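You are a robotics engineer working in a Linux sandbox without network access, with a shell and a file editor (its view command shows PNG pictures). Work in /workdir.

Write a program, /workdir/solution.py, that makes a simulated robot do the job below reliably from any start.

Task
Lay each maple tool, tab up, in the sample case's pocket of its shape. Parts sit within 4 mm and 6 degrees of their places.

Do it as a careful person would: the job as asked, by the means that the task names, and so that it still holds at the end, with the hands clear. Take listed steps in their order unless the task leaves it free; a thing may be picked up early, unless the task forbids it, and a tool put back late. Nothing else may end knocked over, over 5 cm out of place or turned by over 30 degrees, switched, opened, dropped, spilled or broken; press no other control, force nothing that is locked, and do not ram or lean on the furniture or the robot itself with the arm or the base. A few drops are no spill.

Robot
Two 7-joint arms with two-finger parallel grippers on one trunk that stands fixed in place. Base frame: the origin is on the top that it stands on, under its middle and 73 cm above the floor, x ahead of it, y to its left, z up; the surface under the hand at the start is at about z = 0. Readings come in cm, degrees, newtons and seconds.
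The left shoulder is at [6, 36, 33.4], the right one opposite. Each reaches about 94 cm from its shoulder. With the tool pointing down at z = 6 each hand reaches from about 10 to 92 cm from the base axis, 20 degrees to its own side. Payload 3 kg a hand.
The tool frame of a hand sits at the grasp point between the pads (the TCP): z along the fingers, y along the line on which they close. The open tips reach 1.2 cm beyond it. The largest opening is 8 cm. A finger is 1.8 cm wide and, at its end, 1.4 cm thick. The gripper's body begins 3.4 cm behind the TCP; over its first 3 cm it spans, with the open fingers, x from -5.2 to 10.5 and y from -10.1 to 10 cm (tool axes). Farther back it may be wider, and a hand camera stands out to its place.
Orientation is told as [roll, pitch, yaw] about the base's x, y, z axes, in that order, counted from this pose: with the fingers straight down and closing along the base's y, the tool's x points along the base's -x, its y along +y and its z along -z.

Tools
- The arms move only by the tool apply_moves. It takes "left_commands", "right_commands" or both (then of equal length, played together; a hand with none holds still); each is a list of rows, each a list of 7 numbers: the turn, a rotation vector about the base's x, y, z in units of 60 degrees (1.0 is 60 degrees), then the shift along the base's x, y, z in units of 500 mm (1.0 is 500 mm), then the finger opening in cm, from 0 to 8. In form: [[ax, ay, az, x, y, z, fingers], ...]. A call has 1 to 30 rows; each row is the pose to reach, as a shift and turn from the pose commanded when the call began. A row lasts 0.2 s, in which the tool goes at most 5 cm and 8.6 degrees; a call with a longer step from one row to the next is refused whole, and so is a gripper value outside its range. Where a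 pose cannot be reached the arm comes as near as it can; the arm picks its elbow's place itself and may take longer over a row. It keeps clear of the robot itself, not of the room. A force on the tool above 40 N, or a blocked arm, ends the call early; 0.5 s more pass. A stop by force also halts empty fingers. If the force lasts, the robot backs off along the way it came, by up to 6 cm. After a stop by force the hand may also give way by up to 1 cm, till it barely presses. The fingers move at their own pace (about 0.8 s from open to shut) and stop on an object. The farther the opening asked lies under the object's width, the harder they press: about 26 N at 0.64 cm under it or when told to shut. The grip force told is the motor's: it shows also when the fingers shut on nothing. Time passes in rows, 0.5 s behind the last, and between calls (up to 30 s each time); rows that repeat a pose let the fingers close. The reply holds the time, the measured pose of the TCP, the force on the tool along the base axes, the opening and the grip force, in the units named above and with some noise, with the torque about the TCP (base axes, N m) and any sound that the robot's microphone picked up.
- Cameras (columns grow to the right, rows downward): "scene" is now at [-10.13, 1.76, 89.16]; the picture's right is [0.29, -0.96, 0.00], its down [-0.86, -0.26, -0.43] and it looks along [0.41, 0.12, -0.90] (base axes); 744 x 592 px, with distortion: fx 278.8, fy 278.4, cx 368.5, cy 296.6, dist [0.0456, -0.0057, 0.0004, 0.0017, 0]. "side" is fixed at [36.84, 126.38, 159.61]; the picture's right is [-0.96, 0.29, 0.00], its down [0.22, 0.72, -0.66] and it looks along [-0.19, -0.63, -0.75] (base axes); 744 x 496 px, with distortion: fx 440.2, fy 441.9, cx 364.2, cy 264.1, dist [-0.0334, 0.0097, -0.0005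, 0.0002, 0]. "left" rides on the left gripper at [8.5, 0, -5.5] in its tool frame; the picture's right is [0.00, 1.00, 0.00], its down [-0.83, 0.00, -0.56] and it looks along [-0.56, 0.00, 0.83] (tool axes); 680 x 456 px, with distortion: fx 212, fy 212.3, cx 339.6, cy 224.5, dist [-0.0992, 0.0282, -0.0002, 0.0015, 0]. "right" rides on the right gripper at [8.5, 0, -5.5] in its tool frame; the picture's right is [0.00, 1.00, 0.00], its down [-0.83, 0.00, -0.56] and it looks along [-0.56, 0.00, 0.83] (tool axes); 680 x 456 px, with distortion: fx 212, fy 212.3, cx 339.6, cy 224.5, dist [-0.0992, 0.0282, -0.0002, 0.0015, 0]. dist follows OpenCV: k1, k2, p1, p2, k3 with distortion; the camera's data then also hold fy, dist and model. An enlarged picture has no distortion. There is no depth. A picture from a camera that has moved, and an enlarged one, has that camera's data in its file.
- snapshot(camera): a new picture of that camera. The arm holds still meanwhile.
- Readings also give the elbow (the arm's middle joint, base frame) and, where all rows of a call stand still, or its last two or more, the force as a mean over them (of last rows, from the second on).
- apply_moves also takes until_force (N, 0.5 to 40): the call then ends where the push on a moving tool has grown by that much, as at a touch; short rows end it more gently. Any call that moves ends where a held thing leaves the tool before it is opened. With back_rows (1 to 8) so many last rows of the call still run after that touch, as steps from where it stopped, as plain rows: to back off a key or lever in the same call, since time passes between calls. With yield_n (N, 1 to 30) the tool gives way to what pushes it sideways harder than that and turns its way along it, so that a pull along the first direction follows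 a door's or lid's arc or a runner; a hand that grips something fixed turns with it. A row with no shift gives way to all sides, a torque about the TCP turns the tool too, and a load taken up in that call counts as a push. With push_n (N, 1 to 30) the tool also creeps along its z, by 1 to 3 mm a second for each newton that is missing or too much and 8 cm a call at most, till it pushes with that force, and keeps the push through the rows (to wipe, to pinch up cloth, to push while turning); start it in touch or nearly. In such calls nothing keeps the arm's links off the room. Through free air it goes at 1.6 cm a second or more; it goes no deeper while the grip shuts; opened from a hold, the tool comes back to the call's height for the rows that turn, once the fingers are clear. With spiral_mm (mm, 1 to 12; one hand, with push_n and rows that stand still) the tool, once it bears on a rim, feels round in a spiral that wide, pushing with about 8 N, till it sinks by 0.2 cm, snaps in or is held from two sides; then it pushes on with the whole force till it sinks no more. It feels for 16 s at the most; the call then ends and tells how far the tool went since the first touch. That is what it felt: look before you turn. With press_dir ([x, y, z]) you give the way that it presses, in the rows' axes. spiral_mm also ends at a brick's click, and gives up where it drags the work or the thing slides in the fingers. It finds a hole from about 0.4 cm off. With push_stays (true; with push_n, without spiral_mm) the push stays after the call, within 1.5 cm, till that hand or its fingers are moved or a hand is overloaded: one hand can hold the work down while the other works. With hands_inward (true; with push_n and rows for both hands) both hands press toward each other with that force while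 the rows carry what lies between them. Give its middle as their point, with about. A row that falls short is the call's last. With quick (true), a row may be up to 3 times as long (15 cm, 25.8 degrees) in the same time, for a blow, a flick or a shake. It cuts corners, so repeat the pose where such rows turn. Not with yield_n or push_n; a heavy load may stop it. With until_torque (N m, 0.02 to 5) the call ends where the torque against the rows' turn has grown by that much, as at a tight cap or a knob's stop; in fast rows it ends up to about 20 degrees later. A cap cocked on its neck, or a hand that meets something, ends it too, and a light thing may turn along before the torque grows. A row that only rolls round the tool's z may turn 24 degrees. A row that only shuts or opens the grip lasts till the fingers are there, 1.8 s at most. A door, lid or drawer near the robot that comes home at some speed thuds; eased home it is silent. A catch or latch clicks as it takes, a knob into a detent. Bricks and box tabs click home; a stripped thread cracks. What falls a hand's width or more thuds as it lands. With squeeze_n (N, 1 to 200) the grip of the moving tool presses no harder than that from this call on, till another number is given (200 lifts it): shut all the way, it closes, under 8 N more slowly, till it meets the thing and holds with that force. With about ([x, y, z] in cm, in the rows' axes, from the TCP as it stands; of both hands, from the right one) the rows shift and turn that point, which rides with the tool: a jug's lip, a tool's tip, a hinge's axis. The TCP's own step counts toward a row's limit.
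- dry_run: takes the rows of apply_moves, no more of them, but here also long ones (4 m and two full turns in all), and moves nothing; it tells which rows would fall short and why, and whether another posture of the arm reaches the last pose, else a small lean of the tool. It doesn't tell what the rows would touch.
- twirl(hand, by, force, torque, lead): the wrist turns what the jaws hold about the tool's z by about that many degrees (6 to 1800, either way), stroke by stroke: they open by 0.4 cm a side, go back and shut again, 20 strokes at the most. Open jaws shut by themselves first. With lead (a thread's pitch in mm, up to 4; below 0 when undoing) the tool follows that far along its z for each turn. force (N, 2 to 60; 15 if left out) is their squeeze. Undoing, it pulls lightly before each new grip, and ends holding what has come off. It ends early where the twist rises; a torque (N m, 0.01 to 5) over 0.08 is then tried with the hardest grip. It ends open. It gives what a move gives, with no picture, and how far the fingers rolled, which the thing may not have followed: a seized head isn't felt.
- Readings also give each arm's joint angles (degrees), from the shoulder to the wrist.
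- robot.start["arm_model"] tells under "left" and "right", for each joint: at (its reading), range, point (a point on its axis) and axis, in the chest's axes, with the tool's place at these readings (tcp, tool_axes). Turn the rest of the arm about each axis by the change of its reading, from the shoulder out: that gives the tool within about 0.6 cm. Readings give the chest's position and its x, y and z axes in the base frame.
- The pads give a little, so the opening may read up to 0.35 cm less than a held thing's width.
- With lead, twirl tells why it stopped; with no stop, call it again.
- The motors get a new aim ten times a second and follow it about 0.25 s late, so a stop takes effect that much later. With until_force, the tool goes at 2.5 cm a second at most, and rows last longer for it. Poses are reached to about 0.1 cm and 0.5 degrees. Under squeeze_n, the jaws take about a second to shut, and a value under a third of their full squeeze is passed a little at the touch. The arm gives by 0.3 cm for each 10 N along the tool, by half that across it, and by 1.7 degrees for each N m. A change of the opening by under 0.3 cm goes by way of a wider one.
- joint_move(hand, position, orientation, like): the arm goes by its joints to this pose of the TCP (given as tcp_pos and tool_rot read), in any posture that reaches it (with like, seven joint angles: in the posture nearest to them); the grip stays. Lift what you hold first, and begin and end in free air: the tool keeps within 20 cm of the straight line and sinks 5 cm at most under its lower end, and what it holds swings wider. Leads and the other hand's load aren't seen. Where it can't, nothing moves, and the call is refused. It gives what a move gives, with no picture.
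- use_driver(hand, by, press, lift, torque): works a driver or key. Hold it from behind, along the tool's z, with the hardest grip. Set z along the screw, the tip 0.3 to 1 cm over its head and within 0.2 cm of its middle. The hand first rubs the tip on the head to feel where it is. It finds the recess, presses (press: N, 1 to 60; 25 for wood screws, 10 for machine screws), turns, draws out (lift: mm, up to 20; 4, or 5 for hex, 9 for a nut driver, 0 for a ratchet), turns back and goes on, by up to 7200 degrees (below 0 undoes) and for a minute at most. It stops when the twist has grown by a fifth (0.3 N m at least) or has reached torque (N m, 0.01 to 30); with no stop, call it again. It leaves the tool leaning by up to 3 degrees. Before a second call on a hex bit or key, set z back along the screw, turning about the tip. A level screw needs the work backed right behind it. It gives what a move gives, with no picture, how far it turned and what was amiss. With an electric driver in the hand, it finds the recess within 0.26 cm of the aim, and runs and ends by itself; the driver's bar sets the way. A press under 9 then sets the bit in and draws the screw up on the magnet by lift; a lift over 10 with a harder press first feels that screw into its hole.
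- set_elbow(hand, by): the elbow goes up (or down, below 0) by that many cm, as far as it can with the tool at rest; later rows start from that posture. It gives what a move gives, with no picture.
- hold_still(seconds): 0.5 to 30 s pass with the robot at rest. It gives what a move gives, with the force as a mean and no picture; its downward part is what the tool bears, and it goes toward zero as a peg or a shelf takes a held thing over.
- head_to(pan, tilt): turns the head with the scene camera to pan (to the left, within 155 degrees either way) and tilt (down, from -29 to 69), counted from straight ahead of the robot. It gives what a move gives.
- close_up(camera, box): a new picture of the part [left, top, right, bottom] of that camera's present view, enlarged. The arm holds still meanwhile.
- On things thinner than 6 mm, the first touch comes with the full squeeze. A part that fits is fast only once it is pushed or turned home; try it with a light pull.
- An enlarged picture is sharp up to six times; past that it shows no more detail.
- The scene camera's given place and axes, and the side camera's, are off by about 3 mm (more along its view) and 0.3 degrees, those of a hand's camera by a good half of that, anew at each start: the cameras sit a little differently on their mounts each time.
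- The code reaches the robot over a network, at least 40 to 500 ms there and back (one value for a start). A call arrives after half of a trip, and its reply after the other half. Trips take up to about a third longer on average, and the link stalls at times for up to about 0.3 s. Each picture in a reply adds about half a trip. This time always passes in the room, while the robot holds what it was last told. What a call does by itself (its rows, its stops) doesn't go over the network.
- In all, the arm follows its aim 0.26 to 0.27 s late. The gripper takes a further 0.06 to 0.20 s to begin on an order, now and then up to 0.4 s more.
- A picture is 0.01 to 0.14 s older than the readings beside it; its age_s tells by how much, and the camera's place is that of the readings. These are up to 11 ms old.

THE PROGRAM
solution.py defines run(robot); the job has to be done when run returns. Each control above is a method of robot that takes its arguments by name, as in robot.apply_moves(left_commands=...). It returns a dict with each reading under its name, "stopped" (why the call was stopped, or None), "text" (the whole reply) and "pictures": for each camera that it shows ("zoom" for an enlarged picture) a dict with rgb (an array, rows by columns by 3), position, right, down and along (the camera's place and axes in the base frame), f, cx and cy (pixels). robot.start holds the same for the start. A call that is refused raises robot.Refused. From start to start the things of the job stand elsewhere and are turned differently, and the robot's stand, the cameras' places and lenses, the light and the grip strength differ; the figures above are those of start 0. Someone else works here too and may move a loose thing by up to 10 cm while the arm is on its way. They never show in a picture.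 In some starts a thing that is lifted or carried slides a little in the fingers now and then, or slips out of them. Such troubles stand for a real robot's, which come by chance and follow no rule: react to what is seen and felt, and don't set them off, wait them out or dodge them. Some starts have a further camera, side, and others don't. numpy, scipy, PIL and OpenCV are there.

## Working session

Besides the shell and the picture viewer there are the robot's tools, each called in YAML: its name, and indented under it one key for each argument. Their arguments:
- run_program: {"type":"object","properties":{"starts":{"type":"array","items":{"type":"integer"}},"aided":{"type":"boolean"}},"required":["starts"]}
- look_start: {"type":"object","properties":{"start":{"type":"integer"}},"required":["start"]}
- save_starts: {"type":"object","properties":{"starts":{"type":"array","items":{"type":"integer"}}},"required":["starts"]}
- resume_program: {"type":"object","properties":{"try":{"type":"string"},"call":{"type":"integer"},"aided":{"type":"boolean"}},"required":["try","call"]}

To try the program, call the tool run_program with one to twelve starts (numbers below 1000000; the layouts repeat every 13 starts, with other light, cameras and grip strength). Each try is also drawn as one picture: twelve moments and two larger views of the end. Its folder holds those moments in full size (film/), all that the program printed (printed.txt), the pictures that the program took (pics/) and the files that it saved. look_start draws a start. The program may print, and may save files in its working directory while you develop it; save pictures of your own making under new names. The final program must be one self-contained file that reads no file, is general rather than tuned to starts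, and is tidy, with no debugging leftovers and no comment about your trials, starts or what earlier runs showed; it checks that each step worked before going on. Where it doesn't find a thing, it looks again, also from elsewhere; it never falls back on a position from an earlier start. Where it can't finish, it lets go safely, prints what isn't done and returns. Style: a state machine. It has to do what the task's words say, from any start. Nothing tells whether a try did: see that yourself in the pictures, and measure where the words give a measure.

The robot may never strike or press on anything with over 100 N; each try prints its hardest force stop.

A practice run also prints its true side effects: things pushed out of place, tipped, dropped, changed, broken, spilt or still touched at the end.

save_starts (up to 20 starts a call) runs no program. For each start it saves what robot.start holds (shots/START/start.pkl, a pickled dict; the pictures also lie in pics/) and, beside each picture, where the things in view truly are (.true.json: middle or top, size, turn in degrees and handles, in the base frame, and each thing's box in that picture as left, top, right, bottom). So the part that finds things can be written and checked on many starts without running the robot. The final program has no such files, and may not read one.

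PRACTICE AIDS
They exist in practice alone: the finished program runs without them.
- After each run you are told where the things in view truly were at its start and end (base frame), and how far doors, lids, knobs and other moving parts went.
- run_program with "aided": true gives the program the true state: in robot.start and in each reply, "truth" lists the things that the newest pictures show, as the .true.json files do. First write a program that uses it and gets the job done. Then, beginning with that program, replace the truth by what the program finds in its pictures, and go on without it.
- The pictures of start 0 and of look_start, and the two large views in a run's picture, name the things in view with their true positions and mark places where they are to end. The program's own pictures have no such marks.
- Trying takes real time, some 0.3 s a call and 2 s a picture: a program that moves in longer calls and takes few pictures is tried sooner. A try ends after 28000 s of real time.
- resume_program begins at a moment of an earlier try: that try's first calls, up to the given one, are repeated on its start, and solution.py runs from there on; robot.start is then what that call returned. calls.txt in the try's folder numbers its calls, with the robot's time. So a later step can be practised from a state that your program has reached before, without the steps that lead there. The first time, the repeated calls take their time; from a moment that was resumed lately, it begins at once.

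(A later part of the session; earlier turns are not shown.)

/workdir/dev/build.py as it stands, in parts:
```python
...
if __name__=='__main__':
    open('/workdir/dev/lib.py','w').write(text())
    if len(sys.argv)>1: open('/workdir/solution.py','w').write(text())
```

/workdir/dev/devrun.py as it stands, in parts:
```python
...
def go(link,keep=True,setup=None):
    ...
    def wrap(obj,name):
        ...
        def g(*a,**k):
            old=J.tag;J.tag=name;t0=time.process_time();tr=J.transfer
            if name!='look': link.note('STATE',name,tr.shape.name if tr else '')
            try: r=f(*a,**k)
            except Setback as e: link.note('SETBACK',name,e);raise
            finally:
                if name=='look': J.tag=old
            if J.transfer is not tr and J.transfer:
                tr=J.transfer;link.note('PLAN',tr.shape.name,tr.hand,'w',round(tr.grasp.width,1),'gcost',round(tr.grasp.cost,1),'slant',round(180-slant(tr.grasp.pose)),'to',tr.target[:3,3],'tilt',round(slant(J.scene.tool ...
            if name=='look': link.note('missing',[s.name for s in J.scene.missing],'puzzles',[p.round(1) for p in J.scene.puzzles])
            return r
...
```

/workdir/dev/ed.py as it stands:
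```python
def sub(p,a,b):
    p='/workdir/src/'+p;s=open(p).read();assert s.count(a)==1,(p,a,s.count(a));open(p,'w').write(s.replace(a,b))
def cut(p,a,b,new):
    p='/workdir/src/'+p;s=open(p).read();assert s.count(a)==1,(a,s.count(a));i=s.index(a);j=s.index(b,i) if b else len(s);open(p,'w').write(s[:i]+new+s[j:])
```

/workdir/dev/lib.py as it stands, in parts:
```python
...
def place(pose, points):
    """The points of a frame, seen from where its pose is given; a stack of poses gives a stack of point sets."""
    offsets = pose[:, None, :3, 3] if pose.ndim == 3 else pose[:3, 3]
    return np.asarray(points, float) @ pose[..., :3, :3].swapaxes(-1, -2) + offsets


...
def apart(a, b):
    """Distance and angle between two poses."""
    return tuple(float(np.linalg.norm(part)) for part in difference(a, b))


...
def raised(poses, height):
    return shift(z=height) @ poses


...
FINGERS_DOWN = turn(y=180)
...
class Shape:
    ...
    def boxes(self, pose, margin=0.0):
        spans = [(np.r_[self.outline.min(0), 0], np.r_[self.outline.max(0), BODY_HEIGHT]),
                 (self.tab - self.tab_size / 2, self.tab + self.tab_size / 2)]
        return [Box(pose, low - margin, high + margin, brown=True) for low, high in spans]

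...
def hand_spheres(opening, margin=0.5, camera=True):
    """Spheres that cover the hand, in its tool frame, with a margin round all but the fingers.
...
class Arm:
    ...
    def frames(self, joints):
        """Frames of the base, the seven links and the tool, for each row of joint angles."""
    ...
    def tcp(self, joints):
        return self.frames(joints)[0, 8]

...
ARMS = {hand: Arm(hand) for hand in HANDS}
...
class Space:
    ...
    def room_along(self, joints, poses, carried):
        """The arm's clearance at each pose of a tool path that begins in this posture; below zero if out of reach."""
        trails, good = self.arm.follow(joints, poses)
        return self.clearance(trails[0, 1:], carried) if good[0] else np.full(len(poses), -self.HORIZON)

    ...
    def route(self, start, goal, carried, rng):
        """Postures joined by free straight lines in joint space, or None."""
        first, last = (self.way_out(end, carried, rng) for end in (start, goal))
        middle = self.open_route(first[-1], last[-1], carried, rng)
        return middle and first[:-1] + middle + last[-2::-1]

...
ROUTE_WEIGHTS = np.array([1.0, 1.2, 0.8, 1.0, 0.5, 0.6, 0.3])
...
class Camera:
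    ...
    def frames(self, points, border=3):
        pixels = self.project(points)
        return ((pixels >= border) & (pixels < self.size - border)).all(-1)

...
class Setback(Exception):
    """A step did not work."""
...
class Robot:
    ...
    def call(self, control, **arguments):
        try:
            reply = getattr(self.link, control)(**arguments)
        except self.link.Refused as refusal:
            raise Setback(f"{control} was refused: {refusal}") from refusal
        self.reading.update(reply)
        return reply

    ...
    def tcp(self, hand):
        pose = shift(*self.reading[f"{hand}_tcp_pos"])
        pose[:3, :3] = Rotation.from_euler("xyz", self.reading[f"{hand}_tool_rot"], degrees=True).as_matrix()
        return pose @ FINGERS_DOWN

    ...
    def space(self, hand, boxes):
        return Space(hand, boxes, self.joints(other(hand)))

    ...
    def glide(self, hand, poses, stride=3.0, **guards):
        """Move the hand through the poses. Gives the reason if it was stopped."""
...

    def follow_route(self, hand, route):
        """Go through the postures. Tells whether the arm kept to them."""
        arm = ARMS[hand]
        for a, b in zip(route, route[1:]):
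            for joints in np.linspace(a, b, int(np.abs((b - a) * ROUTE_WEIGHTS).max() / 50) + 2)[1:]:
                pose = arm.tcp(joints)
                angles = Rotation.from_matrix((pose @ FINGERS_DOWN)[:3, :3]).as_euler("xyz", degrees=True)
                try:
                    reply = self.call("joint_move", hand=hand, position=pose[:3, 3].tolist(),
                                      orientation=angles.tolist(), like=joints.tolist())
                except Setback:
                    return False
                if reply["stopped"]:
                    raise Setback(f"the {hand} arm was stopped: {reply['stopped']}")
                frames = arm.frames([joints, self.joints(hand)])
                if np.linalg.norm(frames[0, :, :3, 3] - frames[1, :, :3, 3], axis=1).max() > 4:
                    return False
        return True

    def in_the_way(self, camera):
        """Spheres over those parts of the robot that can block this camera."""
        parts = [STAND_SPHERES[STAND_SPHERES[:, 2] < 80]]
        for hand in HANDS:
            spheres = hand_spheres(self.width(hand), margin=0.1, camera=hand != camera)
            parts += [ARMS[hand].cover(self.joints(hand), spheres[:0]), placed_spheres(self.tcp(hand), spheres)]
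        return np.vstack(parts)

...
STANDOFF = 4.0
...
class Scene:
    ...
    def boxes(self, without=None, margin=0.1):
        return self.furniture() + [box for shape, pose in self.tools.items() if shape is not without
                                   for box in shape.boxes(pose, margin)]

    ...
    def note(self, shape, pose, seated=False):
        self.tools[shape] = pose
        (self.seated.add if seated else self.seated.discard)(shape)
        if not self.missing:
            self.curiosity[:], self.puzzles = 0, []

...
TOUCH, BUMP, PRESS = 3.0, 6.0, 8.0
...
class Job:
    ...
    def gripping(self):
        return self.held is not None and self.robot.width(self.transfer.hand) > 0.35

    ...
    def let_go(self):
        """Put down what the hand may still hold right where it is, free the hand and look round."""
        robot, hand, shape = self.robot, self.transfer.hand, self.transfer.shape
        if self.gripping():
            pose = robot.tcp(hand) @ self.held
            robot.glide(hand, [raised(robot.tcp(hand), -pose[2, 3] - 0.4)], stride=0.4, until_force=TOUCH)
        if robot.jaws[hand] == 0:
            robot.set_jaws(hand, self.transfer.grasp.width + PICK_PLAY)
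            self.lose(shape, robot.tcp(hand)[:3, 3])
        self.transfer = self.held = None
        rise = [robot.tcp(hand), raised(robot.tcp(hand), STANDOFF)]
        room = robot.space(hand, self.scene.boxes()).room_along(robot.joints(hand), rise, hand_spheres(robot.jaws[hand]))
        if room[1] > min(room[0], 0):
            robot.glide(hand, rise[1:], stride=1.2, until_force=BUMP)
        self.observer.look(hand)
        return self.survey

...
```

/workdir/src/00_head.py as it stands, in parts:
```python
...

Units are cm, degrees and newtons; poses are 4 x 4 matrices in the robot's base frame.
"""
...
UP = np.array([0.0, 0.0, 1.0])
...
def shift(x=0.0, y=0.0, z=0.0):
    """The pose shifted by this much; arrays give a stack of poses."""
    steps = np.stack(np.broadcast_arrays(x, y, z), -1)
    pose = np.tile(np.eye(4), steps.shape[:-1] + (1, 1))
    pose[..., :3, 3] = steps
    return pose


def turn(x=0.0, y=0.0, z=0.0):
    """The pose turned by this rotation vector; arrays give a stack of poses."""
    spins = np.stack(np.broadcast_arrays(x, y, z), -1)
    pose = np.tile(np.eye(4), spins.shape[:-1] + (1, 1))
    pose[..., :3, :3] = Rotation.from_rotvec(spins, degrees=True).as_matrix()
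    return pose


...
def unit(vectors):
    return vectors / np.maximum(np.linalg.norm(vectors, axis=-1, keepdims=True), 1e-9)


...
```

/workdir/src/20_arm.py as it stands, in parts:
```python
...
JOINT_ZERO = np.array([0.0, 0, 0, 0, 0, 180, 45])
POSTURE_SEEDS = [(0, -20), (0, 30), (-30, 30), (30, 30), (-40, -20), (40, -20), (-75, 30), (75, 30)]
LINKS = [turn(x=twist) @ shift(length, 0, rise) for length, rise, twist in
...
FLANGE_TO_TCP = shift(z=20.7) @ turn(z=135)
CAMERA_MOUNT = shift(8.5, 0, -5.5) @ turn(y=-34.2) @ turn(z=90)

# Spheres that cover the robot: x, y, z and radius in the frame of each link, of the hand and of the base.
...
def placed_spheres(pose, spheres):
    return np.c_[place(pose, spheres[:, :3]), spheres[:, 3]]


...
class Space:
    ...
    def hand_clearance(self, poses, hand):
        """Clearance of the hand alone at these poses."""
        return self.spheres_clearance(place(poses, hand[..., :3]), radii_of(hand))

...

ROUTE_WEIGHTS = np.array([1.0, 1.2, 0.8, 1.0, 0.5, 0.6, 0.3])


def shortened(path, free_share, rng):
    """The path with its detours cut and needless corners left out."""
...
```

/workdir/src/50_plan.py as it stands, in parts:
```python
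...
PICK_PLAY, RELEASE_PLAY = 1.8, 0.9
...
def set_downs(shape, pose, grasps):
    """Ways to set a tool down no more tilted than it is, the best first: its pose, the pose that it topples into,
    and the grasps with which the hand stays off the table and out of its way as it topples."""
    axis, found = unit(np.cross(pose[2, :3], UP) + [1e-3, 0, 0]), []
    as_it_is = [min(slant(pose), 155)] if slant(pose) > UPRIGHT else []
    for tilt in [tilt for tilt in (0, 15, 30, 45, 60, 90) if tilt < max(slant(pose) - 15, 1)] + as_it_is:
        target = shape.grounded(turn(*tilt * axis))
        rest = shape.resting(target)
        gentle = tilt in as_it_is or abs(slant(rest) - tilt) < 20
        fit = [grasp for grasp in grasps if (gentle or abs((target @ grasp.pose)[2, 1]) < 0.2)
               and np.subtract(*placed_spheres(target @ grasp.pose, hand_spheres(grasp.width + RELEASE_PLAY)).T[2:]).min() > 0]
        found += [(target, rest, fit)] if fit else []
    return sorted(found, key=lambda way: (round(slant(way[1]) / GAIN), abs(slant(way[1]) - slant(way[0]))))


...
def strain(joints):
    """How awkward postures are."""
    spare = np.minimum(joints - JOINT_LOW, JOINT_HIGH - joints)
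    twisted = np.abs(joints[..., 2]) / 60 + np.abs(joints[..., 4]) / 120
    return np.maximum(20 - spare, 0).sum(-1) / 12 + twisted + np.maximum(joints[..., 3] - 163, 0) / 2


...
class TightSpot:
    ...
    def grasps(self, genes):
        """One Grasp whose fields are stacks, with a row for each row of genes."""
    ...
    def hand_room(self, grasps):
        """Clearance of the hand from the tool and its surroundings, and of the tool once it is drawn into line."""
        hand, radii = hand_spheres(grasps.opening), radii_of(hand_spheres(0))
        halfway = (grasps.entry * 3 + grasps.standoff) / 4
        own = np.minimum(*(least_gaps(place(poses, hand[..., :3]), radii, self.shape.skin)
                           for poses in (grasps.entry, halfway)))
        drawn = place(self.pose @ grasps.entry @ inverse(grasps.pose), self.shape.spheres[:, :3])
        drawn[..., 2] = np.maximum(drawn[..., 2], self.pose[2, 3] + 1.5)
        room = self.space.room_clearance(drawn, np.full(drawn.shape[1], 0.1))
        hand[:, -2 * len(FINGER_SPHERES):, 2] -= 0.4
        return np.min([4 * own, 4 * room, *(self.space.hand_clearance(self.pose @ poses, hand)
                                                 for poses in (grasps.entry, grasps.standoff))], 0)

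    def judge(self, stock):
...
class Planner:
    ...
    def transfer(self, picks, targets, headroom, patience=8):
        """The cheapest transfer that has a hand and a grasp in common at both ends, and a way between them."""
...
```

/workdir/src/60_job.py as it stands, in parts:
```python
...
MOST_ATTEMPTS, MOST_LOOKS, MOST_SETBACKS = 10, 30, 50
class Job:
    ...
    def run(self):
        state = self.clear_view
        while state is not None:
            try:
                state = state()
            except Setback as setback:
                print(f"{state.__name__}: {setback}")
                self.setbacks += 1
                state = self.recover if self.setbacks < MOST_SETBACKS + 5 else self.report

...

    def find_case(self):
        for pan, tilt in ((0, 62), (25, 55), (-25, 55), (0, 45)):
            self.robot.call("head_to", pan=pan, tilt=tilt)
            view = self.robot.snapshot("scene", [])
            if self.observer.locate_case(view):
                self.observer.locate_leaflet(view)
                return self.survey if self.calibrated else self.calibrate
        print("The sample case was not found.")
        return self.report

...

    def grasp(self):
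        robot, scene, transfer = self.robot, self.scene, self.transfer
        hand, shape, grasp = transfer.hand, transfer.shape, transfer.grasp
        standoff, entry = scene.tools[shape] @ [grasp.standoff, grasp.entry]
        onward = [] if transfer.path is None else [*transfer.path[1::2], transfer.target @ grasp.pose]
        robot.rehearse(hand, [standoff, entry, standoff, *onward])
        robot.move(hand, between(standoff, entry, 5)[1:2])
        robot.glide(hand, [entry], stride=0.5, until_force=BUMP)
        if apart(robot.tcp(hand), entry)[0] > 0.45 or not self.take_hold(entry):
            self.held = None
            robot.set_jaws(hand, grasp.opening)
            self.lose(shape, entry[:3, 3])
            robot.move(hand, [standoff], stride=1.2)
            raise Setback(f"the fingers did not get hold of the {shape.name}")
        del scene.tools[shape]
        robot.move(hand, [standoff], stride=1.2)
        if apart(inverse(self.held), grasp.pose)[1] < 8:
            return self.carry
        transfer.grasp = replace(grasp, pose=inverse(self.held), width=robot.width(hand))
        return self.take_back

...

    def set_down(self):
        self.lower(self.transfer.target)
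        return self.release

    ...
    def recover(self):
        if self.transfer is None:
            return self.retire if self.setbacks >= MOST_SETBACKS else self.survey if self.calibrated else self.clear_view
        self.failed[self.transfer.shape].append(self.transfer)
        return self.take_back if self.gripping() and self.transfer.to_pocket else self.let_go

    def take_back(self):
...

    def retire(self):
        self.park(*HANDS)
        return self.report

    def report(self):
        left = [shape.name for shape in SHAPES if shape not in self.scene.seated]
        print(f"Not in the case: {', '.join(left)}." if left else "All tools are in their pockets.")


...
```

```bash
cd /workdir/src; cat 30_vision.py
```

```text
# ---------------------------------------------------------------- vision

class Camera:
    """A picture's geometry. `pose` has the axes right, down and along."""

    def __init__(self, picture, pose=None):
        if pose is None:
            pose = shift(*picture["position"])
            axes = np.transpose([picture["right"], picture["down"], picture["along"]])
            pose[:3, :3] = Rotation.from_matrix(axes).as_matrix()
        self.pose = pose
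        self.size = np.array(picture["rgb"].shape[1::-1])
        self.focal = np.array([picture["f"], picture.get("fy", picture["f"])], float)
        self.centre = np.array([picture["cx"], picture["cy"]], float)
        self.distortion = np.array(picture.get("dist", np.zeros(5)), float)

    @property
    def eye(self):
        return self.pose[:3, 3]

    def project(self, points):
        local = (points - self.eye) @ self.pose[:3, :3]
        x, y = np.moveaxis(local[..., :2] / np.maximum(local[..., 2:], 0.01), -1, 0)
        k1, k2, p1, p2, k3 = self.distortion
        square = np.minimum(x * x + y * y, 5.0)
        gain = 1 + square * (k1 + square * (k2 + square * k3))
        bent = [x * gain + 2 * p1 * x * y + p2 * (square + 2 * x * x),
                y * gain + p1 * (square + 2 * y * y) + 2 * p2 * x * y]
        return np.clip(np.stack(bent, -1) * self.focal + self.centre, -3e4, 3e4)

    def on_level(self, pixels, height):
        """Where the rays through these pixels meet a level plane."""
        flat = ((np.asarray(pixels, float) - self.centre) / self.focal).reshape(-1, 1, 2)
        flat = cv2.undistortPoints(flat, np.eye(3), self.distortion)[:, 0]
        rays = np.c_[flat, np.ones(len(flat))] @ self.pose[:3, :3].T
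        return self.eye + rays * (height - self.eye[2]) / np.minimum(rays[:, 2:], -1e-3)

    def frames(self, points, border=3):
        pixels = self.project(points)
        return ((pixels >= border) & (pixels < self.size - border)).all(-1)

    def scale(self, points):
        """Pixels to the cm at these points."""
        return self.focal[0] / np.linalg.norm(points - self.eye, axis=-1)

    def resolves(self, points):
        """Which points of the ground are seen from near enough, and steeply enough, to tell where they are."""
        return self.scale(points) * unit(self.eye - points)[..., 2] > 1.4


def hidden(eye, points, boxes, spheres=np.zeros((0, 4))):
    """Which points the boxes and spheres hide from the eye."""
    lengths, rays = np.linalg.norm(points - eye, axis=1), unit(points - eye)
    result = np.zeros(len(points), bool)
    for offset, radius in zip(spheres[:, :3] - eye, spheres[:, 3]):
        ahead = rays @ offset
        along = np.clip(ahead, 0, lengths)
        result |= offset @ offset - along * (2 * ahead - along) < radius ** 2
    for box in boxes:
        result |= box.hides(eye, points)
    return result


class View(Camera):
    """A picture, with what stood in the way when it was taken. The camera sat at `mount` on its `carrier`."""

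    def __init__(self, picture, carrier, mount, boxes=(), spheres=np.zeros((0, 4))):
        super().__init__(picture, carrier @ mount)
        self.carrier, self.mount, self.boxes, self.spheres = carrier, mount, boxes, spheres
        self.rgb = cv2.GaussianBlur(np.asarray(picture["rgb"], np.float32), (0, 0), 0.7)
        self.light = np.log(self.rgb.mean(2) + 10)
        red, blue = self.rgb[..., 0], self.rgb[..., 2] * self.grey_ratio()
        self.wood = np.clip(((red - blue) / (red + blue + 100) - 0.02) / 0.065, 0, 1)

    def grey_ratio(self):
        """Red over blue of the grey table and foam, which gives the colour cast."""
        pixels = np.mgrid[4:self.size[0]:12, 4:self.size[1]:12].reshape(2, -1).T
        colours = self.rgb[pixels[:, 1], pixels[:, 0]] + 1
        ratios = colours[:, 0] / colours[:, 2]
        ground = self.on_level(pixels, 0)
        grey = (colours.min(1) > 30) & (colours.max(1) < 235) & (ratios < 1.3)
        table = grey & (np.abs(ground[:, :2] - [32, 0]) < [42, 65]).all(1)
        chosen = table if table.sum() > 50 else grey
        return float(np.median(ratios[chosen])) if chosen.any() else 1.0

    def among(self, boxes):
        """The same picture, with these boxes standing in it."""
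        view = copy.copy(self)
        view.boxes = boxes
        return view

    def sees(self, points):
        return self.frames(points) & ~hidden(self.eye, points, self.boxes, self.spheres)

    def shows_other_wood(self, pixels):
        """At which pixels a known thing shows its brown."""
        brown = map_coordinates(self.wood, pixels.T[::-1], order=1, mode="nearest") > 0.5
        if brown.any():
            brown &= hidden(self.eye, self.on_level(pixels, 0), [box for box in self.boxes if box.brown])
        return brown

    def sample(self, image, points):
        pixels = self.project(points)
        return map_coordinates(image, [pixels[..., 1], pixels[..., 0]], order=1, mode="nearest")


def find_edges(image, pixels, normals, reach):
    """Along each normal, the offset of the strongest nearby fall in the image, and its height."""
    count = int(np.clip(2 * reach, 5, 24))
    spacing = max(reach / count, 0.5)
    steps = np.arange(-count - 3, count + 4) * spacing
    lines = pixels[:, None] + normals[:, None] * steps[:, None]
    profile = map_coordinates(image, [lines[..., 1], lines[..., 0]], order=1, mode="nearest")
    fall = (profile[:, :-4] + profile[:, 1:-3] - profile[:, 3:-1] - profile[:, 4:]) / 2
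    steps = steps[2:-2]
    best = (fall * (1 - 0.4 * (steps / steps[-1]) ** 2))[:, 1:-1].argmax(1) + 1
    before, at, after = (fall[np.arange(len(best)), best + k] for k in (-1, 0, 1))
    return steps[best] + spacing * np.clip((before - after) / (2 * (before - 2 * at + after) - 1e-6), -1, 1), at


def robust_step(jacobian, offsets, spread, prior, drift):
    """Least-squares step that discounts outliers; `prior` is each unknown's spread, `drift` its value so far."""
    step = np.zeros(len(prior))
    for _ in range(5):
        weights = 1 / (spread ** 2 + (offsets - jacobian @ step) ** 2)
        normal = jacobian.T @ (jacobian * weights[:, None]) + np.diag(prior ** -2.0)
        step = np.linalg.solve(normal, jacobian.T @ (weights * offsets) - drift / prior ** 2)
    return step


def twist(values):
    return shift(*values[:3]) @ turn(*values[3:])


def draw_shape(shape, to_pixels, size):
    """The shape's silhouette; `to_pixels` takes points of its frame to the pixels of a mask of this size."""
    mask = np.zeros(size[::-1], np.uint8)
    corners = np.round(to_pixels(shape.corners) * 16).astype(np.int32)
    for loops in shape.faces:
        cv2.fillPoly(mask, [corners[loop] for loop in loops], 1, cv2.LINE_8, 4)
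    for wall in corners[shape.walls]:
        cv2.fillConvexPoly(mask, wall, 1, cv2.LINE_8, 4)
    return mask


def silhouette(view, shape, pose):
    """Points of the shape on its silhouette, their outward normals in the picture, and which are in sight."""
    points = place(pose, shape.edge_points)
    pixels = view.project(points)
    along = unit(view.project(points + 0.05 * shape.edge_directions @ pose[:3, :3].T) - pixels)
    normals = along[:, ::-1] * [1, -1]
    low = pixels.min(0)
    zoom = min(25 / view.scale(pose[:3, 3]), 500 / (np.ptp(pixels, axis=0).max() + 1))
    size = (np.ptp(pixels, axis=0) * zoom).astype(int) + 16
    mask = draw_shape(shape, lambda p: np.clip((view.project(place(pose, p)) - low) * zoom + 8, -999, 999), size)

    def covered(offset):
        column, row = np.round((pixels - low) * zoom + 8 + normals * offset).astype(int).T
        return mask[row, column] > 0

    ahead, behind = covered(1.8) | covered(5), covered(-1.8) | covered(-5)
    rim = ahead != behind
    normals = np.where(ahead[:, None], -normals, normals)
    return shape.edge_points[rim], normals[rim], view.sees(points[rim] + 0.15 * UP)


@dataclass
class Match:
    """A shape fitted to pictures: `seen` is the share of its silhouette in sight, `agreement` the share of that
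    which lies on an edge of wood."""
    shape: object
    pose: np.ndarray
    agreement: float
    seen: float
    length: float

    @property
    def score(self):
        return self.length * (2 * self.agreement - 1)

    def good(self, seen, agreement=0.75):
        return self.agreement > agreement and self.seen > seen


YAWS = np.array([turn(z=yaw) for yaw in np.arange(0, 360, 7.5)])
WOOD_BLEED = 0.35  # pixels by which blur widens wood
SHADE = 0.03  # half of how far shadow may eat into it
LYING = np.array([3, 3, 1e-3, 1e-3, 1e-3, 20])
SINKING = np.array([1e-3, 1e-3, 3, 1e-3, 1e-3, 1e-3])
FREE = np.array([3, 3, 3, 20, 20, 20])
WIDE_REACHES = (1.2, 0.9, 0.7, 0.45, 0.3, 0.2, 0.15)


def fit_shape(views, shape, pose, spread=LYING, reaches=(0.7, 0.4, 0.25, 0.15)):
    """Move the pose until the shape's silhouette lies on the edges of wood in the views.

    `spread` tells how far the shape's tab may be off along and about the base's axes."""
    pivot = shift(*place(pose, shape.tab))
    start, values = inverse(pivot) @ pose, np.zeros(6)
    for reach in reaches:
        jacobians, offsets, count, hits, total = [], [], 0, 0, 0
        for view in views:
            points, normals, seen = silhouette(view, shape, pose)
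            points, normals, total = points[seen], normals[seen], total + len(seen)
            scale = view.scale(pivot[:3, 3])
            pixels = view.project(place(pose, points))
            offset, strength = find_edges(view.wood, pixels, normals, reach * scale)
            offset, found = offset - WOOD_BLEED, strength > 0.3
            agreeing = found & (np.abs(offset + SHADE * scale) < 1 + (0.08 + SHADE) * scale)
            telling = agreeing | ~view.shows_other_wood(pixels + 0.15 * scale * normals)
            count, hits, found = count + telling.sum(), hits + agreeing.sum(), found & (telling | (reach > 0.5))
            moved = [view.project(place(pivot @ twist(values + 0.01 * e) @ start, points)) for e in np.eye(6)]
            jacobians.append(((moved - pixels) * normals).sum(-1).T[found] / 0.01 / scale)
            offsets.append(offset[found] / scale)
        values += robust_step(np.vstack(jacobians), np.concatenate(offsets), reach / 3, spread / 4, values)
        pose = pivot @ twist(values) @ start
    return Match(shape, pose, hits / max(count, 1), count / max(total, 1), count * EDGE_SPACING / len(views))


POCKET_RIMS = np.vstack([shape.pocket_rim() for shape in SHAPES])
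LEAFLET_RIM = leaflet_rim()
ROUGH, FIXED = np.array([2, 2, 0.05, 1e-3, 1e-3, 5]), np.full(6, 1e-3)
MOUNT_SPREAD = np.array([0.3, 0.3, 0.4, 0.3, 0.3, 0.3])
CASE_AGREEMENT = 0.55


def fit_rim(views, rim, pose, spread=ROUGH, mount_spread=FIXED, reaches=(0.7, 0.45, 0.3, 0.2)):
    """Move a thing, and the one camera of the views on its mount, until the light falls off across its rim.

    Each row of `rim` is a point and the rim's direction there, with the dark side to its left.
    Gives the thing's pose, the camera's mount and the share of the rim in sight that agrees."""
    values, mount = np.zeros(12), views[0].mount

    def project(view, guess, points):
        shifted = view.pose @ inverse(view.carrier @ mount @ twist(guess[6:]))
        return view.project(place(shifted @ pose @ twist(guess[:6]), points))

    for reach in reaches:
        jacobians, offsets, count, hits = [], [], 0, 0
        for view in views:
            placed = place(pose @ twist(values[:6]), rim[:, :3])
            seen = view.sees(placed + 0.1 * UP)
            points, directions = rim[seen, :3], rim[seen, 3:]
            pixels = project(view, values, points)
            darkward = unit(project(view, values, points + 0.05 * directions) - pixels)[:, ::-1] * [1, -1]
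            scale = np.median(view.scale(placed[seen])) if seen.any() else 1.0
            offset, strength = find_edges(view.light, pixels, darkward, reach * scale)
            found = strength > 0.08
            count += len(found)
            hits += np.sum(found & (np.abs(offset) < 0.7 + 0.06 * scale))
            moved = [project(view, values + 0.01 * e, points) for e in np.eye(12)]
            jacobians.append(((moved - pixels) * darkward).sum(-1).T[found] / 0.01 / scale)
            offsets.append(offset[found] / scale)
        prior = np.r_[spread, mount_spread] / 4
        values += robust_step(np.vstack(jacobians), np.concatenate(offsets), reach / 3, prior, values)
    return pose @ twist(values[:6]), mount @ twist(values[6:]), hits / max(count, 100)


def level_grid(middle, half, step):
    """A level square of points whose columns run along x and whose rows run along y."""
    rows, columns = np.mgrid[-half:half + 1, -half:half + 1]
    return middle + np.dstack([columns, rows, 0 * rows]) * step


def spot_case(view, filled):
    """The pose at which the case's pattern matches the picture best; `filled` are the shapes that lie in it."""
    def detail(image):
        return cv2.GaussianBlur(image, (0, 0), 0.8) - cv2.GaussianBlur(image, (0, 0), 4)

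    step, half = 0.4, 56
    grid = level_grid(np.array([35, 0, FOAM_TOP + 0.3]), 170, step)
    picture = detail(view.sample(view.light, grid))
    corners = np.array([(1, 1), (-1, 1), (-1, -1), (1, -1)])
    areas = [(corners * CASE_HALF, 1.5), (corners * (CASE_HALF - CASE_RIM), 0)] + [
        (shape.outline + shape.seats[0][:2, 3], 0.6 if shape in filled else -0.6) for shape in SHAPES]
    found = []
    for yaw in range(0, 360, 3):
        pattern = np.zeros((2 * half + 1,) * 2, np.float32)
        for outline, shade in areas:
            pixels = outline @ turn(z=yaw)[:2, :2].T / step + half
            cv2.fillPoly(pattern, [np.round(pixels * 16).astype(np.int32)], shade, cv2.LINE_8, 4)
        _, score, _, (column, row) = cv2.minMaxLoc(cv2.matchTemplate(picture, detail(pattern), cv2.TM_CCOEFF_NORMED))
        found.append((score, yaw, *grid[row + half, column + half, :2]))
    _, yaw, x, y = max(found)
    return shift(x, y) @ turn(z=yaw)


def spot_leaflet(view, case):
    """The pose on the table at which the leaflet's board stands out best from its surroundings."""
    points, directions = np.hsplit(LEAFLET_RIM[::8], 2)
    outward = np.cross(LEAFLET_BOARD[:3, :3] @ [0, -1, 0], directions)
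    spots = place(case, np.mgrid[-66:66:1.5, -10:36:1.5, 0:1].reshape(3, -1).T)
    found = []
    for yaw in heading(case) + np.arange(-40, 41, 5):
        inside, outside = (view.sample(view.light, spots[:, None] + place(turn(z=yaw), points + side * outward))
                           for side in (-0.7, 1.5))
        scores = np.clip(inside - outside, -0.6, 0.6).mean(1)
        found.append((scores.max(), yaw, *spots[scores.argmax(), :2]))
    _, yaw, x, y = max(found)
    return shift(x, y) @ turn(z=yaw)


def wood_patches(view, wood, ground):
    """The patches of a mask of wood, the largest first, as the points of the ground that they cover."""
    rows, columns = np.nonzero(wood)
    if not len(rows):
        return []
    points = ground(view, np.c_[columns, rows])
    kept = np.isfinite(points[:, 2])
    kept[kept] = view.sees(points[kept] + 0.2 * UP)
    mask = np.zeros(wood.shape, np.uint8)
    mask[rows[kept], columns[kept]] = 1
    labels = cv2.connectedComponents(mask)[1][rows, columns]
    areas = np.bincount(labels[kept], view.scale(points[kept]) ** -2, 1)
    return [points[labels == label] for label in np.argsort(-areas) if areas[label] > 1.2]


def flat_poses(view, patch, shapes, count):
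    """The shapes and flat poses whose silhouettes cover a patch of wood best."""
    step, half = 0.25, 44
    middle = np.r_[(patch[:, :2].min(0) + patch[:, :2].max(0)) / 2, np.median(patch[:, 2])]
    grid = level_grid(middle, half + 28, step)
    seen = view.sees(grid.reshape(-1, 3) + 0.2 * UP).reshape(grid.shape[:2])
    near = cKDTree(patch[:, :2]).query(grid[..., :2])[0] < 0.8
    evidence = np.float32(np.minimum(2 * view.sample(view.wood, grid) - 1, near) * seen)

    def to_pixels(points):
        rays = points + middle - view.eye
        flat = view.eye + rays * (middle[2] - view.eye[2]) / np.minimum(rays[:, 2:], -0.1)
        return np.clip((flat - middle)[:, :2] / step + half, -999, 999)

    found = []
    for shape in shapes:
        poses, scores = [], []
        for pose in YAWS:
            mask = draw_shape(shape, lambda points: to_pixels(place(pose, points)), (2 * half + 1,) * 2)
            _, score, _, (column, row) = cv2.minMaxLoc(cv2.matchTemplate(evidence, np.float32(mask), cv2.TM_CCORR))
            poses.append(shift(*grid[row + half, column + half]) @ pose)
            scores.append(score)
        peaks = (scores >= np.roll(scores, 1)) & (scores > np.roll(scores, -1))
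        found += [(scores[index], shape, poses[index]) for index in np.flatnonzero(peaks)]
    return [entry[1:] for entry in sorted(found, key=lambda entry: -entry[0])[:count]]


class Carving:
    """A block of space over a point, carved by views: how likely each of its cells is to lie in a stray tool."""

    STEP, HALF_WIDTH, HEIGHT = 0.4, 13.0, 13.0

    def __init__(self, point):
        self.corner = np.r_[point[:2] - self.HALF_WIDTH, 0]
        counts = (np.array([2 * self.HALF_WIDTH, 2 * self.HALF_WIDTH, self.HEIGHT]) / self.STEP).astype(int)
        self.cells = self.corner + self.STEP * np.indices(counts).reshape(3, -1).T
        self.votes = np.zeros(counts)

    def add(self, view, stray_wood):
        """A cell in sight gains by stray wood, keeps by known wood and loses by anything else."""
        seen = view.sees(self.cells)
        votes = np.where(stray_wood, 1, 1.7 * view.wood - 1.5)
        self.votes.reshape(-1)[seen] += view.sample(votes, self.cells[seen])

    def poses(self, shape, count, rng):
        """Different poses, turned in any way, at which the shape gathers most votes."""
        votes = gaussian_filter(self.votes, 0.6)
        filling = np.vstack([np.c_[rng.choice(shape.plan, 80), rng.uniform(0.1, BODY_HEIGHT - 0.1, 80)],
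                             shape.tab + shape.tab_size * rng.uniform(-0.5, 0.5, (30, 3))])

        def gathered(poses):
            return map_coordinates(votes, ((place(poses, filling) - self.corner) / self.STEP).T, order=0).mean(0)

        seeds = rng.choice(self.cells[np.argsort(-votes, axis=None)[:300]], 12000)
        poses = np.tile(np.eye(4), (len(seeds), 1, 1))
        poses[:, :3, :3] = Rotation.from_quat(rng.normal(size=(len(seeds), 4))).as_matrix()
        poses = shift(*seeds.T) @ poses @ shift(*-rng.choice(filling, len(seeds)).T)
        poses = poses[np.argsort(-gathered(poses))[:300]]
        for vigour in np.geomspace(1, 0.15, 30):
            changes = rng.normal(size=(6, len(poses) * 8)) * (rng.random((6, len(poses) * 8)) < 0.5) * vigour
            changes[:, ::8] = 0
            trials = np.repeat(poses, 8, 0) @ shift(*changes[:3] * [[2], [1], [1]]) @ turn(*changes[3:] * [[50], [15], [15]])
            scores = gathered(trials).reshape(-1, 8)
            poses = trials[8 * np.arange(len(poses)) + scores.argmax(1)]
        found = []
        for pose in poses[np.argsort(-scores.max(1))]:
            if len(found) < count and all(np.hypot(*np.divide(apart(pose, old), (1.5, 25))) > 1 for old in found):
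                found.append(pose)
        return found
```

```bash
cd /workdir/dev; cp -r ../src ../src_025; cat > /tmp/e1.py <<'E'
import sys; sys.path.insert(0,'/workdir/dev')
from ed import *
cut('40_robot.py','    def follow_route(self','    def in_the_way','''    def swing(self, hand, joints):
        """Go to a posture by the joints. Tells whether the robot agreed to."""
        pose = ARMS[hand].tcp(joints)
        angles = Rotation.from_matrix((pose @ FINGERS_DOWN)[:3, :3]).as_euler("xyz", degrees=True)
        try:
            reply = self.call("joint_move", hand=hand, position=pose[:3, 3].tolist(), orientation=angles.tolist(),
                              like=joints.tolist())
        except Setback:
            return False
        if reply["stopped"]:
            raise Setback(f"the {hand} arm was stopped: {reply['stopped']}")
        return True

    def follow_route(self, hand, route):
        """Go through the postures, halving any step that is refused. Tells whether the arm kept to them."""
        here = route[0]
        ahead = [joints for a, b in zip(route, route[1:])
                 for joints in np.linspace(a, b, int(np.abs((b - a) * ROUTE_WEIGHTS).max() / 50) + 2)[1:]]
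        while ahead:
            if self.swing(hand, ahead[0]):
                here = ahead.pop(0)
                meant, reached = ARMS[hand].frames([here, self.joints(hand)])[..., :3, 3]
                if np.linalg.norm(meant - reached, axis=1).max() > 4:
                    return False
            elif np.abs(ahead[0] - here).max() > 12:
                ahead.insert(0, (here + ahead[0]) / 2)
            else:
                return False
        return True

''')
sub('60_job.py','''        if self.gripping():
            pose = robot.tcp(hand) @ self.held
            robot.glide(hand, [raised(robot.tcp(hand), -pose[2, 3] - 0.4)], stride=0.4, until_force=TOUCH)
''','''        for _ in range(4 if self.gripping() else 0):
            before = robot.tcp(hand)
            height = place(before @ self.held, shape.corners)[:, 2].min()
            robot.glide(hand, [raised(before, -height - 0.4)], stride=0.4, until_force=TOUCH)
            if not self.gripping() or apart(robot.tcp(hand), before)[0] < 0.6:
                break
''')
sub('60_job.py','''        rise = [robot.tcp(hand), raised(robot.tcp(hand), STANDOFF)]
        room = robot.space(hand, self.scene.boxes()).room_along(robot.joints(hand), rise, hand_spheres(robot.jaws[hand]))
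''','''        space, rise = robot.space(hand, self.scene.boxes()), [robot.tcp(hand), raised(robot.tcp(hand), STANDOFF)]
        room = space.room_along(robot.joints(hand), rise, hand_spheres(robot.jaws[hand]))
''')
E
python /tmp/e1.py; python build.py; awk 'length>120{print FILENAME": "FNR": "$0}' ../src/*.py; python -m pyflakes lib.py 2>&1 | head; python - <<'E'
import re
t=open('/workdir/dev/lib.py').read()
names=set(re.findall(r'def (\w+)',t))|set(re.findall(r'\b([A-Z][A-Z_]{2,})\b',t))|set(re.findall(r'self\.(\w+)',t))
print([n for n in names if len(re.findall(r'\b'+n+r'\b',t))<2])
E
```

```text
../src/10_shapes.py: 116:             uprights = np.array([(*corner, z) for corner in sharp for z in np.arange(heights[0] + 0.2, heights[1], 0.3)])
../src/30_vision.py: 381:             trials = np.repeat(poses, 8, 0) @ shift(*changes[:3] * [[2], [1], [1]]) @ turn(*changes[3:] * [[50], [15], [15]])
../src/50_plan.py: 120:                and np.subtract(*placed_spheres(target @ grasp.pose, hand_spheres(grasp.width + RELEASE_PLAY)).T[2:]).min() > 0]
../src/50_plan.py: 227:         self.sites = np.array(sorted(tab * (len(body) // len(tab) + 1) + body, key=lambda site: (site[4], site[2], site)))
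../src/50_plan.py: 266:         return room, np.minimum(room, self.ROOM_ENOUGH) + 3 * np.minimum(room, 0) - 0.04 * (grasps.cost + strain(joints))
../src/50_plan.py: 395:         merit = np.minimum(room, 10 if roomy else 5) - np.maximum(26 - reach, 0) - np.maximum(18 - np.linalg.norm(spots, axis=1), 0)
../src/60_job.py: 315:             return self.retire if self.setbacks >= MOST_SETBACKS else self.survey if self.calibrated else self.clear_view
python3.13: No module named pyflakes
['TM_CCORR', 'TM_CCOEFF_NORMED', 'CAMERA_MOUNT']
```

```bash
cd /workdir/dev; cat > /tmp/e2.py <<'E'
import sys; sys.path.insert(0,'/workdir/dev')
from ed import *
sub('10_shapes.py','''            uprights = np.array([(*corner, z) for corner in sharp for z in np.arange(heights[0] + 0.2, heights[1], 0.3)])
''','''            levels = np.arange(heights[0] + 0.2, heights[1], 0.3)
            uprights = np.array([(*corner, level) for corner in sharp for level in levels])
''')
sub('30_vision.py','''            trials = np.repeat(poses, 8, 0) @ shift(*changes[:3] * [[2], [1], [1]]) @ turn(*changes[3:] * [[50], [15], [15]])
''','''            changes *= np.array([2, 1, 1, 50, 15, 15])[:, None]
            trials = np.repeat(poses, 8, 0) @ shift(*changes[:3]) @ turn(*changes[3:])
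''')
sub('50_plan.py','''    axis, found = unit(np.cross(pose[2, :3], UP) + [1e-3, 0, 0]), []
''','''    def off_the_table(target, grasp):
        spheres = placed_spheres(target @ grasp.pose, hand_spheres(grasp.width + RELEASE_PLAY))
        return (spheres[:, 2] > spheres[:, 3]).all()

    axis, found = unit(np.cross(pose[2, :3], UP) + [1e-3, 0, 0]), []
''')
cut('50_plan.py','        fit = [grasp for grasp in grasps if (gentle','        found += [(target','''        fit = [grasp for grasp in grasps
               if (gentle or abs((target @ grasp.pose)[2, 1]) < 0.2) and off_the_table(target, grasp)]
''')
sub('50_plan.py','''        self.sites = np.array(sorted(tab * (len(body) // len(tab) + 1) + body, key=lambda site: (site[4], site[2], site)))
''','''        sites = tab * (len(body) // len(tab) + 1) + body
        self.sites = np.array(sorted(sites, key=lambda site: (site[4], site[2], site)))
''')
sub('50_plan.py','''        return room, np.minimum(room, self.ROOM_ENOUGH) + 3 * np.minimum(room, 0) - 0.04 * (grasps.cost + strain(joints))
''','''        awkwardness = grasps.cost + strain(joints)
        return room, np.minimum(room, self.ROOM_ENOUGH) + 3 * np.minimum(room, 0) - 0.04 * awkwardness
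''')
sub('50_plan.py','''        merit = np.minimum(room, 10 if roomy else 5) - np.maximum(26 - reach, 0) - np.maximum(18 - np.linalg.norm(spots, axis=1), 0)
        merit -= np.linalg.norm(spots - near[:3, 3], axis=1) / 25
''','''        cramped = np.maximum(26 - reach, 0) + np.maximum(18 - np.linalg.norm(spots, axis=1), 0)
        merit = np.minimum(room, 10 if roomy else 5) - cramped - np.linalg.norm(spots - near[:3, 3], axis=1) / 25
''')
sub('50_plan.py','''        return np.min([4 * own, 4 * room, *(self.space.hand_clearance(self.pose @ poses, hand)
                                                 for poses in (grasps.entry, grasps.standoff))], 0)
''','''        around = [self.space.hand_clearance(self.pose @ poses, hand) for poses in (grasps.entry, grasps.standoff)]
        return np.min([4 * own, 4 * room, *around], 0)
''')
sub('60_job.py','''        if self.transfer is None:
            return self.retire if self.setbacks >= MOST_SETBACKS else self.survey if self.calibrated else self.clear_view
        self.failed[self.transfer.shape].append(self.transfer)
        return self.take_back if self.gripping() and self.transfer.to_pocket else self.let_go
''','''        """Free the hand if it was at work, else look round anew."""
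        if self.transfer is not None:
            self.failed[self.transfer.shape].append(self.transfer)
            return self.take_back if self.gripping() and self.transfer.to_pocket else self.let_go
        if self.setbacks >= MOST_SETBACKS:
            return self.retire
        return self.survey if self.calibrated else self.clear_view
''')
sub('20_arm.py','CAMERA_MOUNT = shift(8.5, 0, -5.5) @ turn(y=-34.2) @ turn(z=90)\n','')
sub('20_arm.py','''ROUTE_WEIGHTS = np.array([1.0, 1.2, 0.8, 1.0, 0.5, 0.6, 0.3])


''','')
sub('20_arm.py','''POSTURE_SEEDS =''','''ROUTE_WEIGHTS = np.array([1.0, 1.2, 0.8, 1.0, 0.5, 0.6, 0.3])  # how much each joint sweeps
POSTURE_SEEDS =''')
sub('00_head.py','''Units are cm''','''The head's camera finds the case, the leaflet and the tools by fitting their outlines to its pictures. The hands'
cameras are calibrated on the pockets, and then measure each tool on the table, in the fingers and in its pocket.
A tool that no single grasp can take to its pocket, or that has toppled, is first set down on the table anew.

States: clear_view > find_case > calibrate > survey > choose > ... > inspect > report
    choose > approach > grasp > carry > seat or set_down > release > choose      to move a tool
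    choose > search or examine > choose                                          while a tool is missing
    recover > take_back > carry, or recover > let_go > survey                    after a step that did not work

Units are cm''')
sub('60_job.py','''            except Setback as setback:
''','''            except (Setback, ValueError, IndexError, cv2.error) as setback:  # the latter from a useless picture
''')
sub('60_job.py','''    def find_case(self):
''','''    def find_case(self):
        """Turn the head until it sees the case."""
''')
sub('60_job.py','''    def grasp(self):
''','''    def grasp(self):
        """Go down to the tool, shut the fingers on it and lift it."""
''')
sub('60_job.py','''    def set_down(self):
''','''    def set_down(self):
        """Lower the tool onto the table."""
''')
sub('60_job.py','''    def retire(self):
''','''    def retire(self):
        """Give up, with the hands out of the way."""
''')
sub('60_job.py','''    def report(self):
''','''    def report(self):
        """Tell what is not done. This is the last state."""
''')
E
python /tmp/e2.py; python - <<'E'
s=open('/workdir/dev/devrun.py').read()
s=s.replace("except Setback as e: link.note('SETBACK',name,e);raise","except Setback as e: link.note('SETBACK',name,e);raise\n            except Exception as e: link.note('SETBACK Error',name,traceback.format_exc());raise")
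open('/workdir/dev/devrun.py','w').write(s)
E
python build.py; awk 'length>120{print FILENAME": "FNR": "$0}' ../src/*.py; grep -n CAMERA_MOUNT *.py | head -3; cat feas.py | head -30; cp wrapper.py ../solution.py
```

```text
tcase.py:11:print(inverse(out[0]['tcp']@CAMERA_MOUNT)@View(out[0]['pic']).pose)
tfit.py:4:MOUNT={h:CAMERA_MOUNT for h in HANDS}
from cam import *
from lib import *
import time,sys
np.set_printoptions(precision=1,suppress=True,linewidth=150)
S={s.name:s for s in SHAPES}
def tpose(t): return shift(*t['centre'][:2])@turn(z=t['yaw'])
LEAF={0:(63.8,-22.6,-91),3:(65.9,-24.6,-90),4:(64,-45,-90),5:(61.8,-48.2,-91),8:(64,-45,-90),9:(65,-42.1,-90),11:(64,-45,-90)}
def world(s):
    T=truth(s);sc=Scene();sc.case=tpose(T['sample case'])
    l=T.get('leaflet');x,y,a=(*l['centre'][:2],l['yaw']) if l else LEAF[s]
    sc.leaflet=shift(x,y)@turn(z=a)@shift(0,-9.65)
    sc.tools={sh:tpose(T['maple '+sh.name]) for sh in SHAPES}
    return sc
if __name__=='__main__':
  rng=np.random.default_rng(0)
  for s in map(int,sys.argv[1:]):
    sc=world(s)
    for sh in SHAPES:
      for k in range(4):
        t0=time.time();p=sc.tools[sh];P=Planner(sc,sh,[],rng);tr=P.plan();tm=round(time.time()-t0,1)
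        if tr is None: print(s,sh.name,p[:2,3],round(heading(p)),'NONE',tm,flush=True);break
        c=P.cost(tr)
        if c>7 or not tr.to_pocket or k or tr.path is None: print(s,sh.name,p[:2,3],round(heading(p)),tr.hand,round(tr.grasp.cost,1),round(c,1),tr.posture.round(),'' if tr.to_pocket else 'stage','JOINTS' if tr.path is None else '',tr.target[:2,3],tm,flush=True)
        sc.tools[sh]=tr.target
        if tr.to_pocket: break
      sc.tools[sh]=sc.seats(sh)[0]
```

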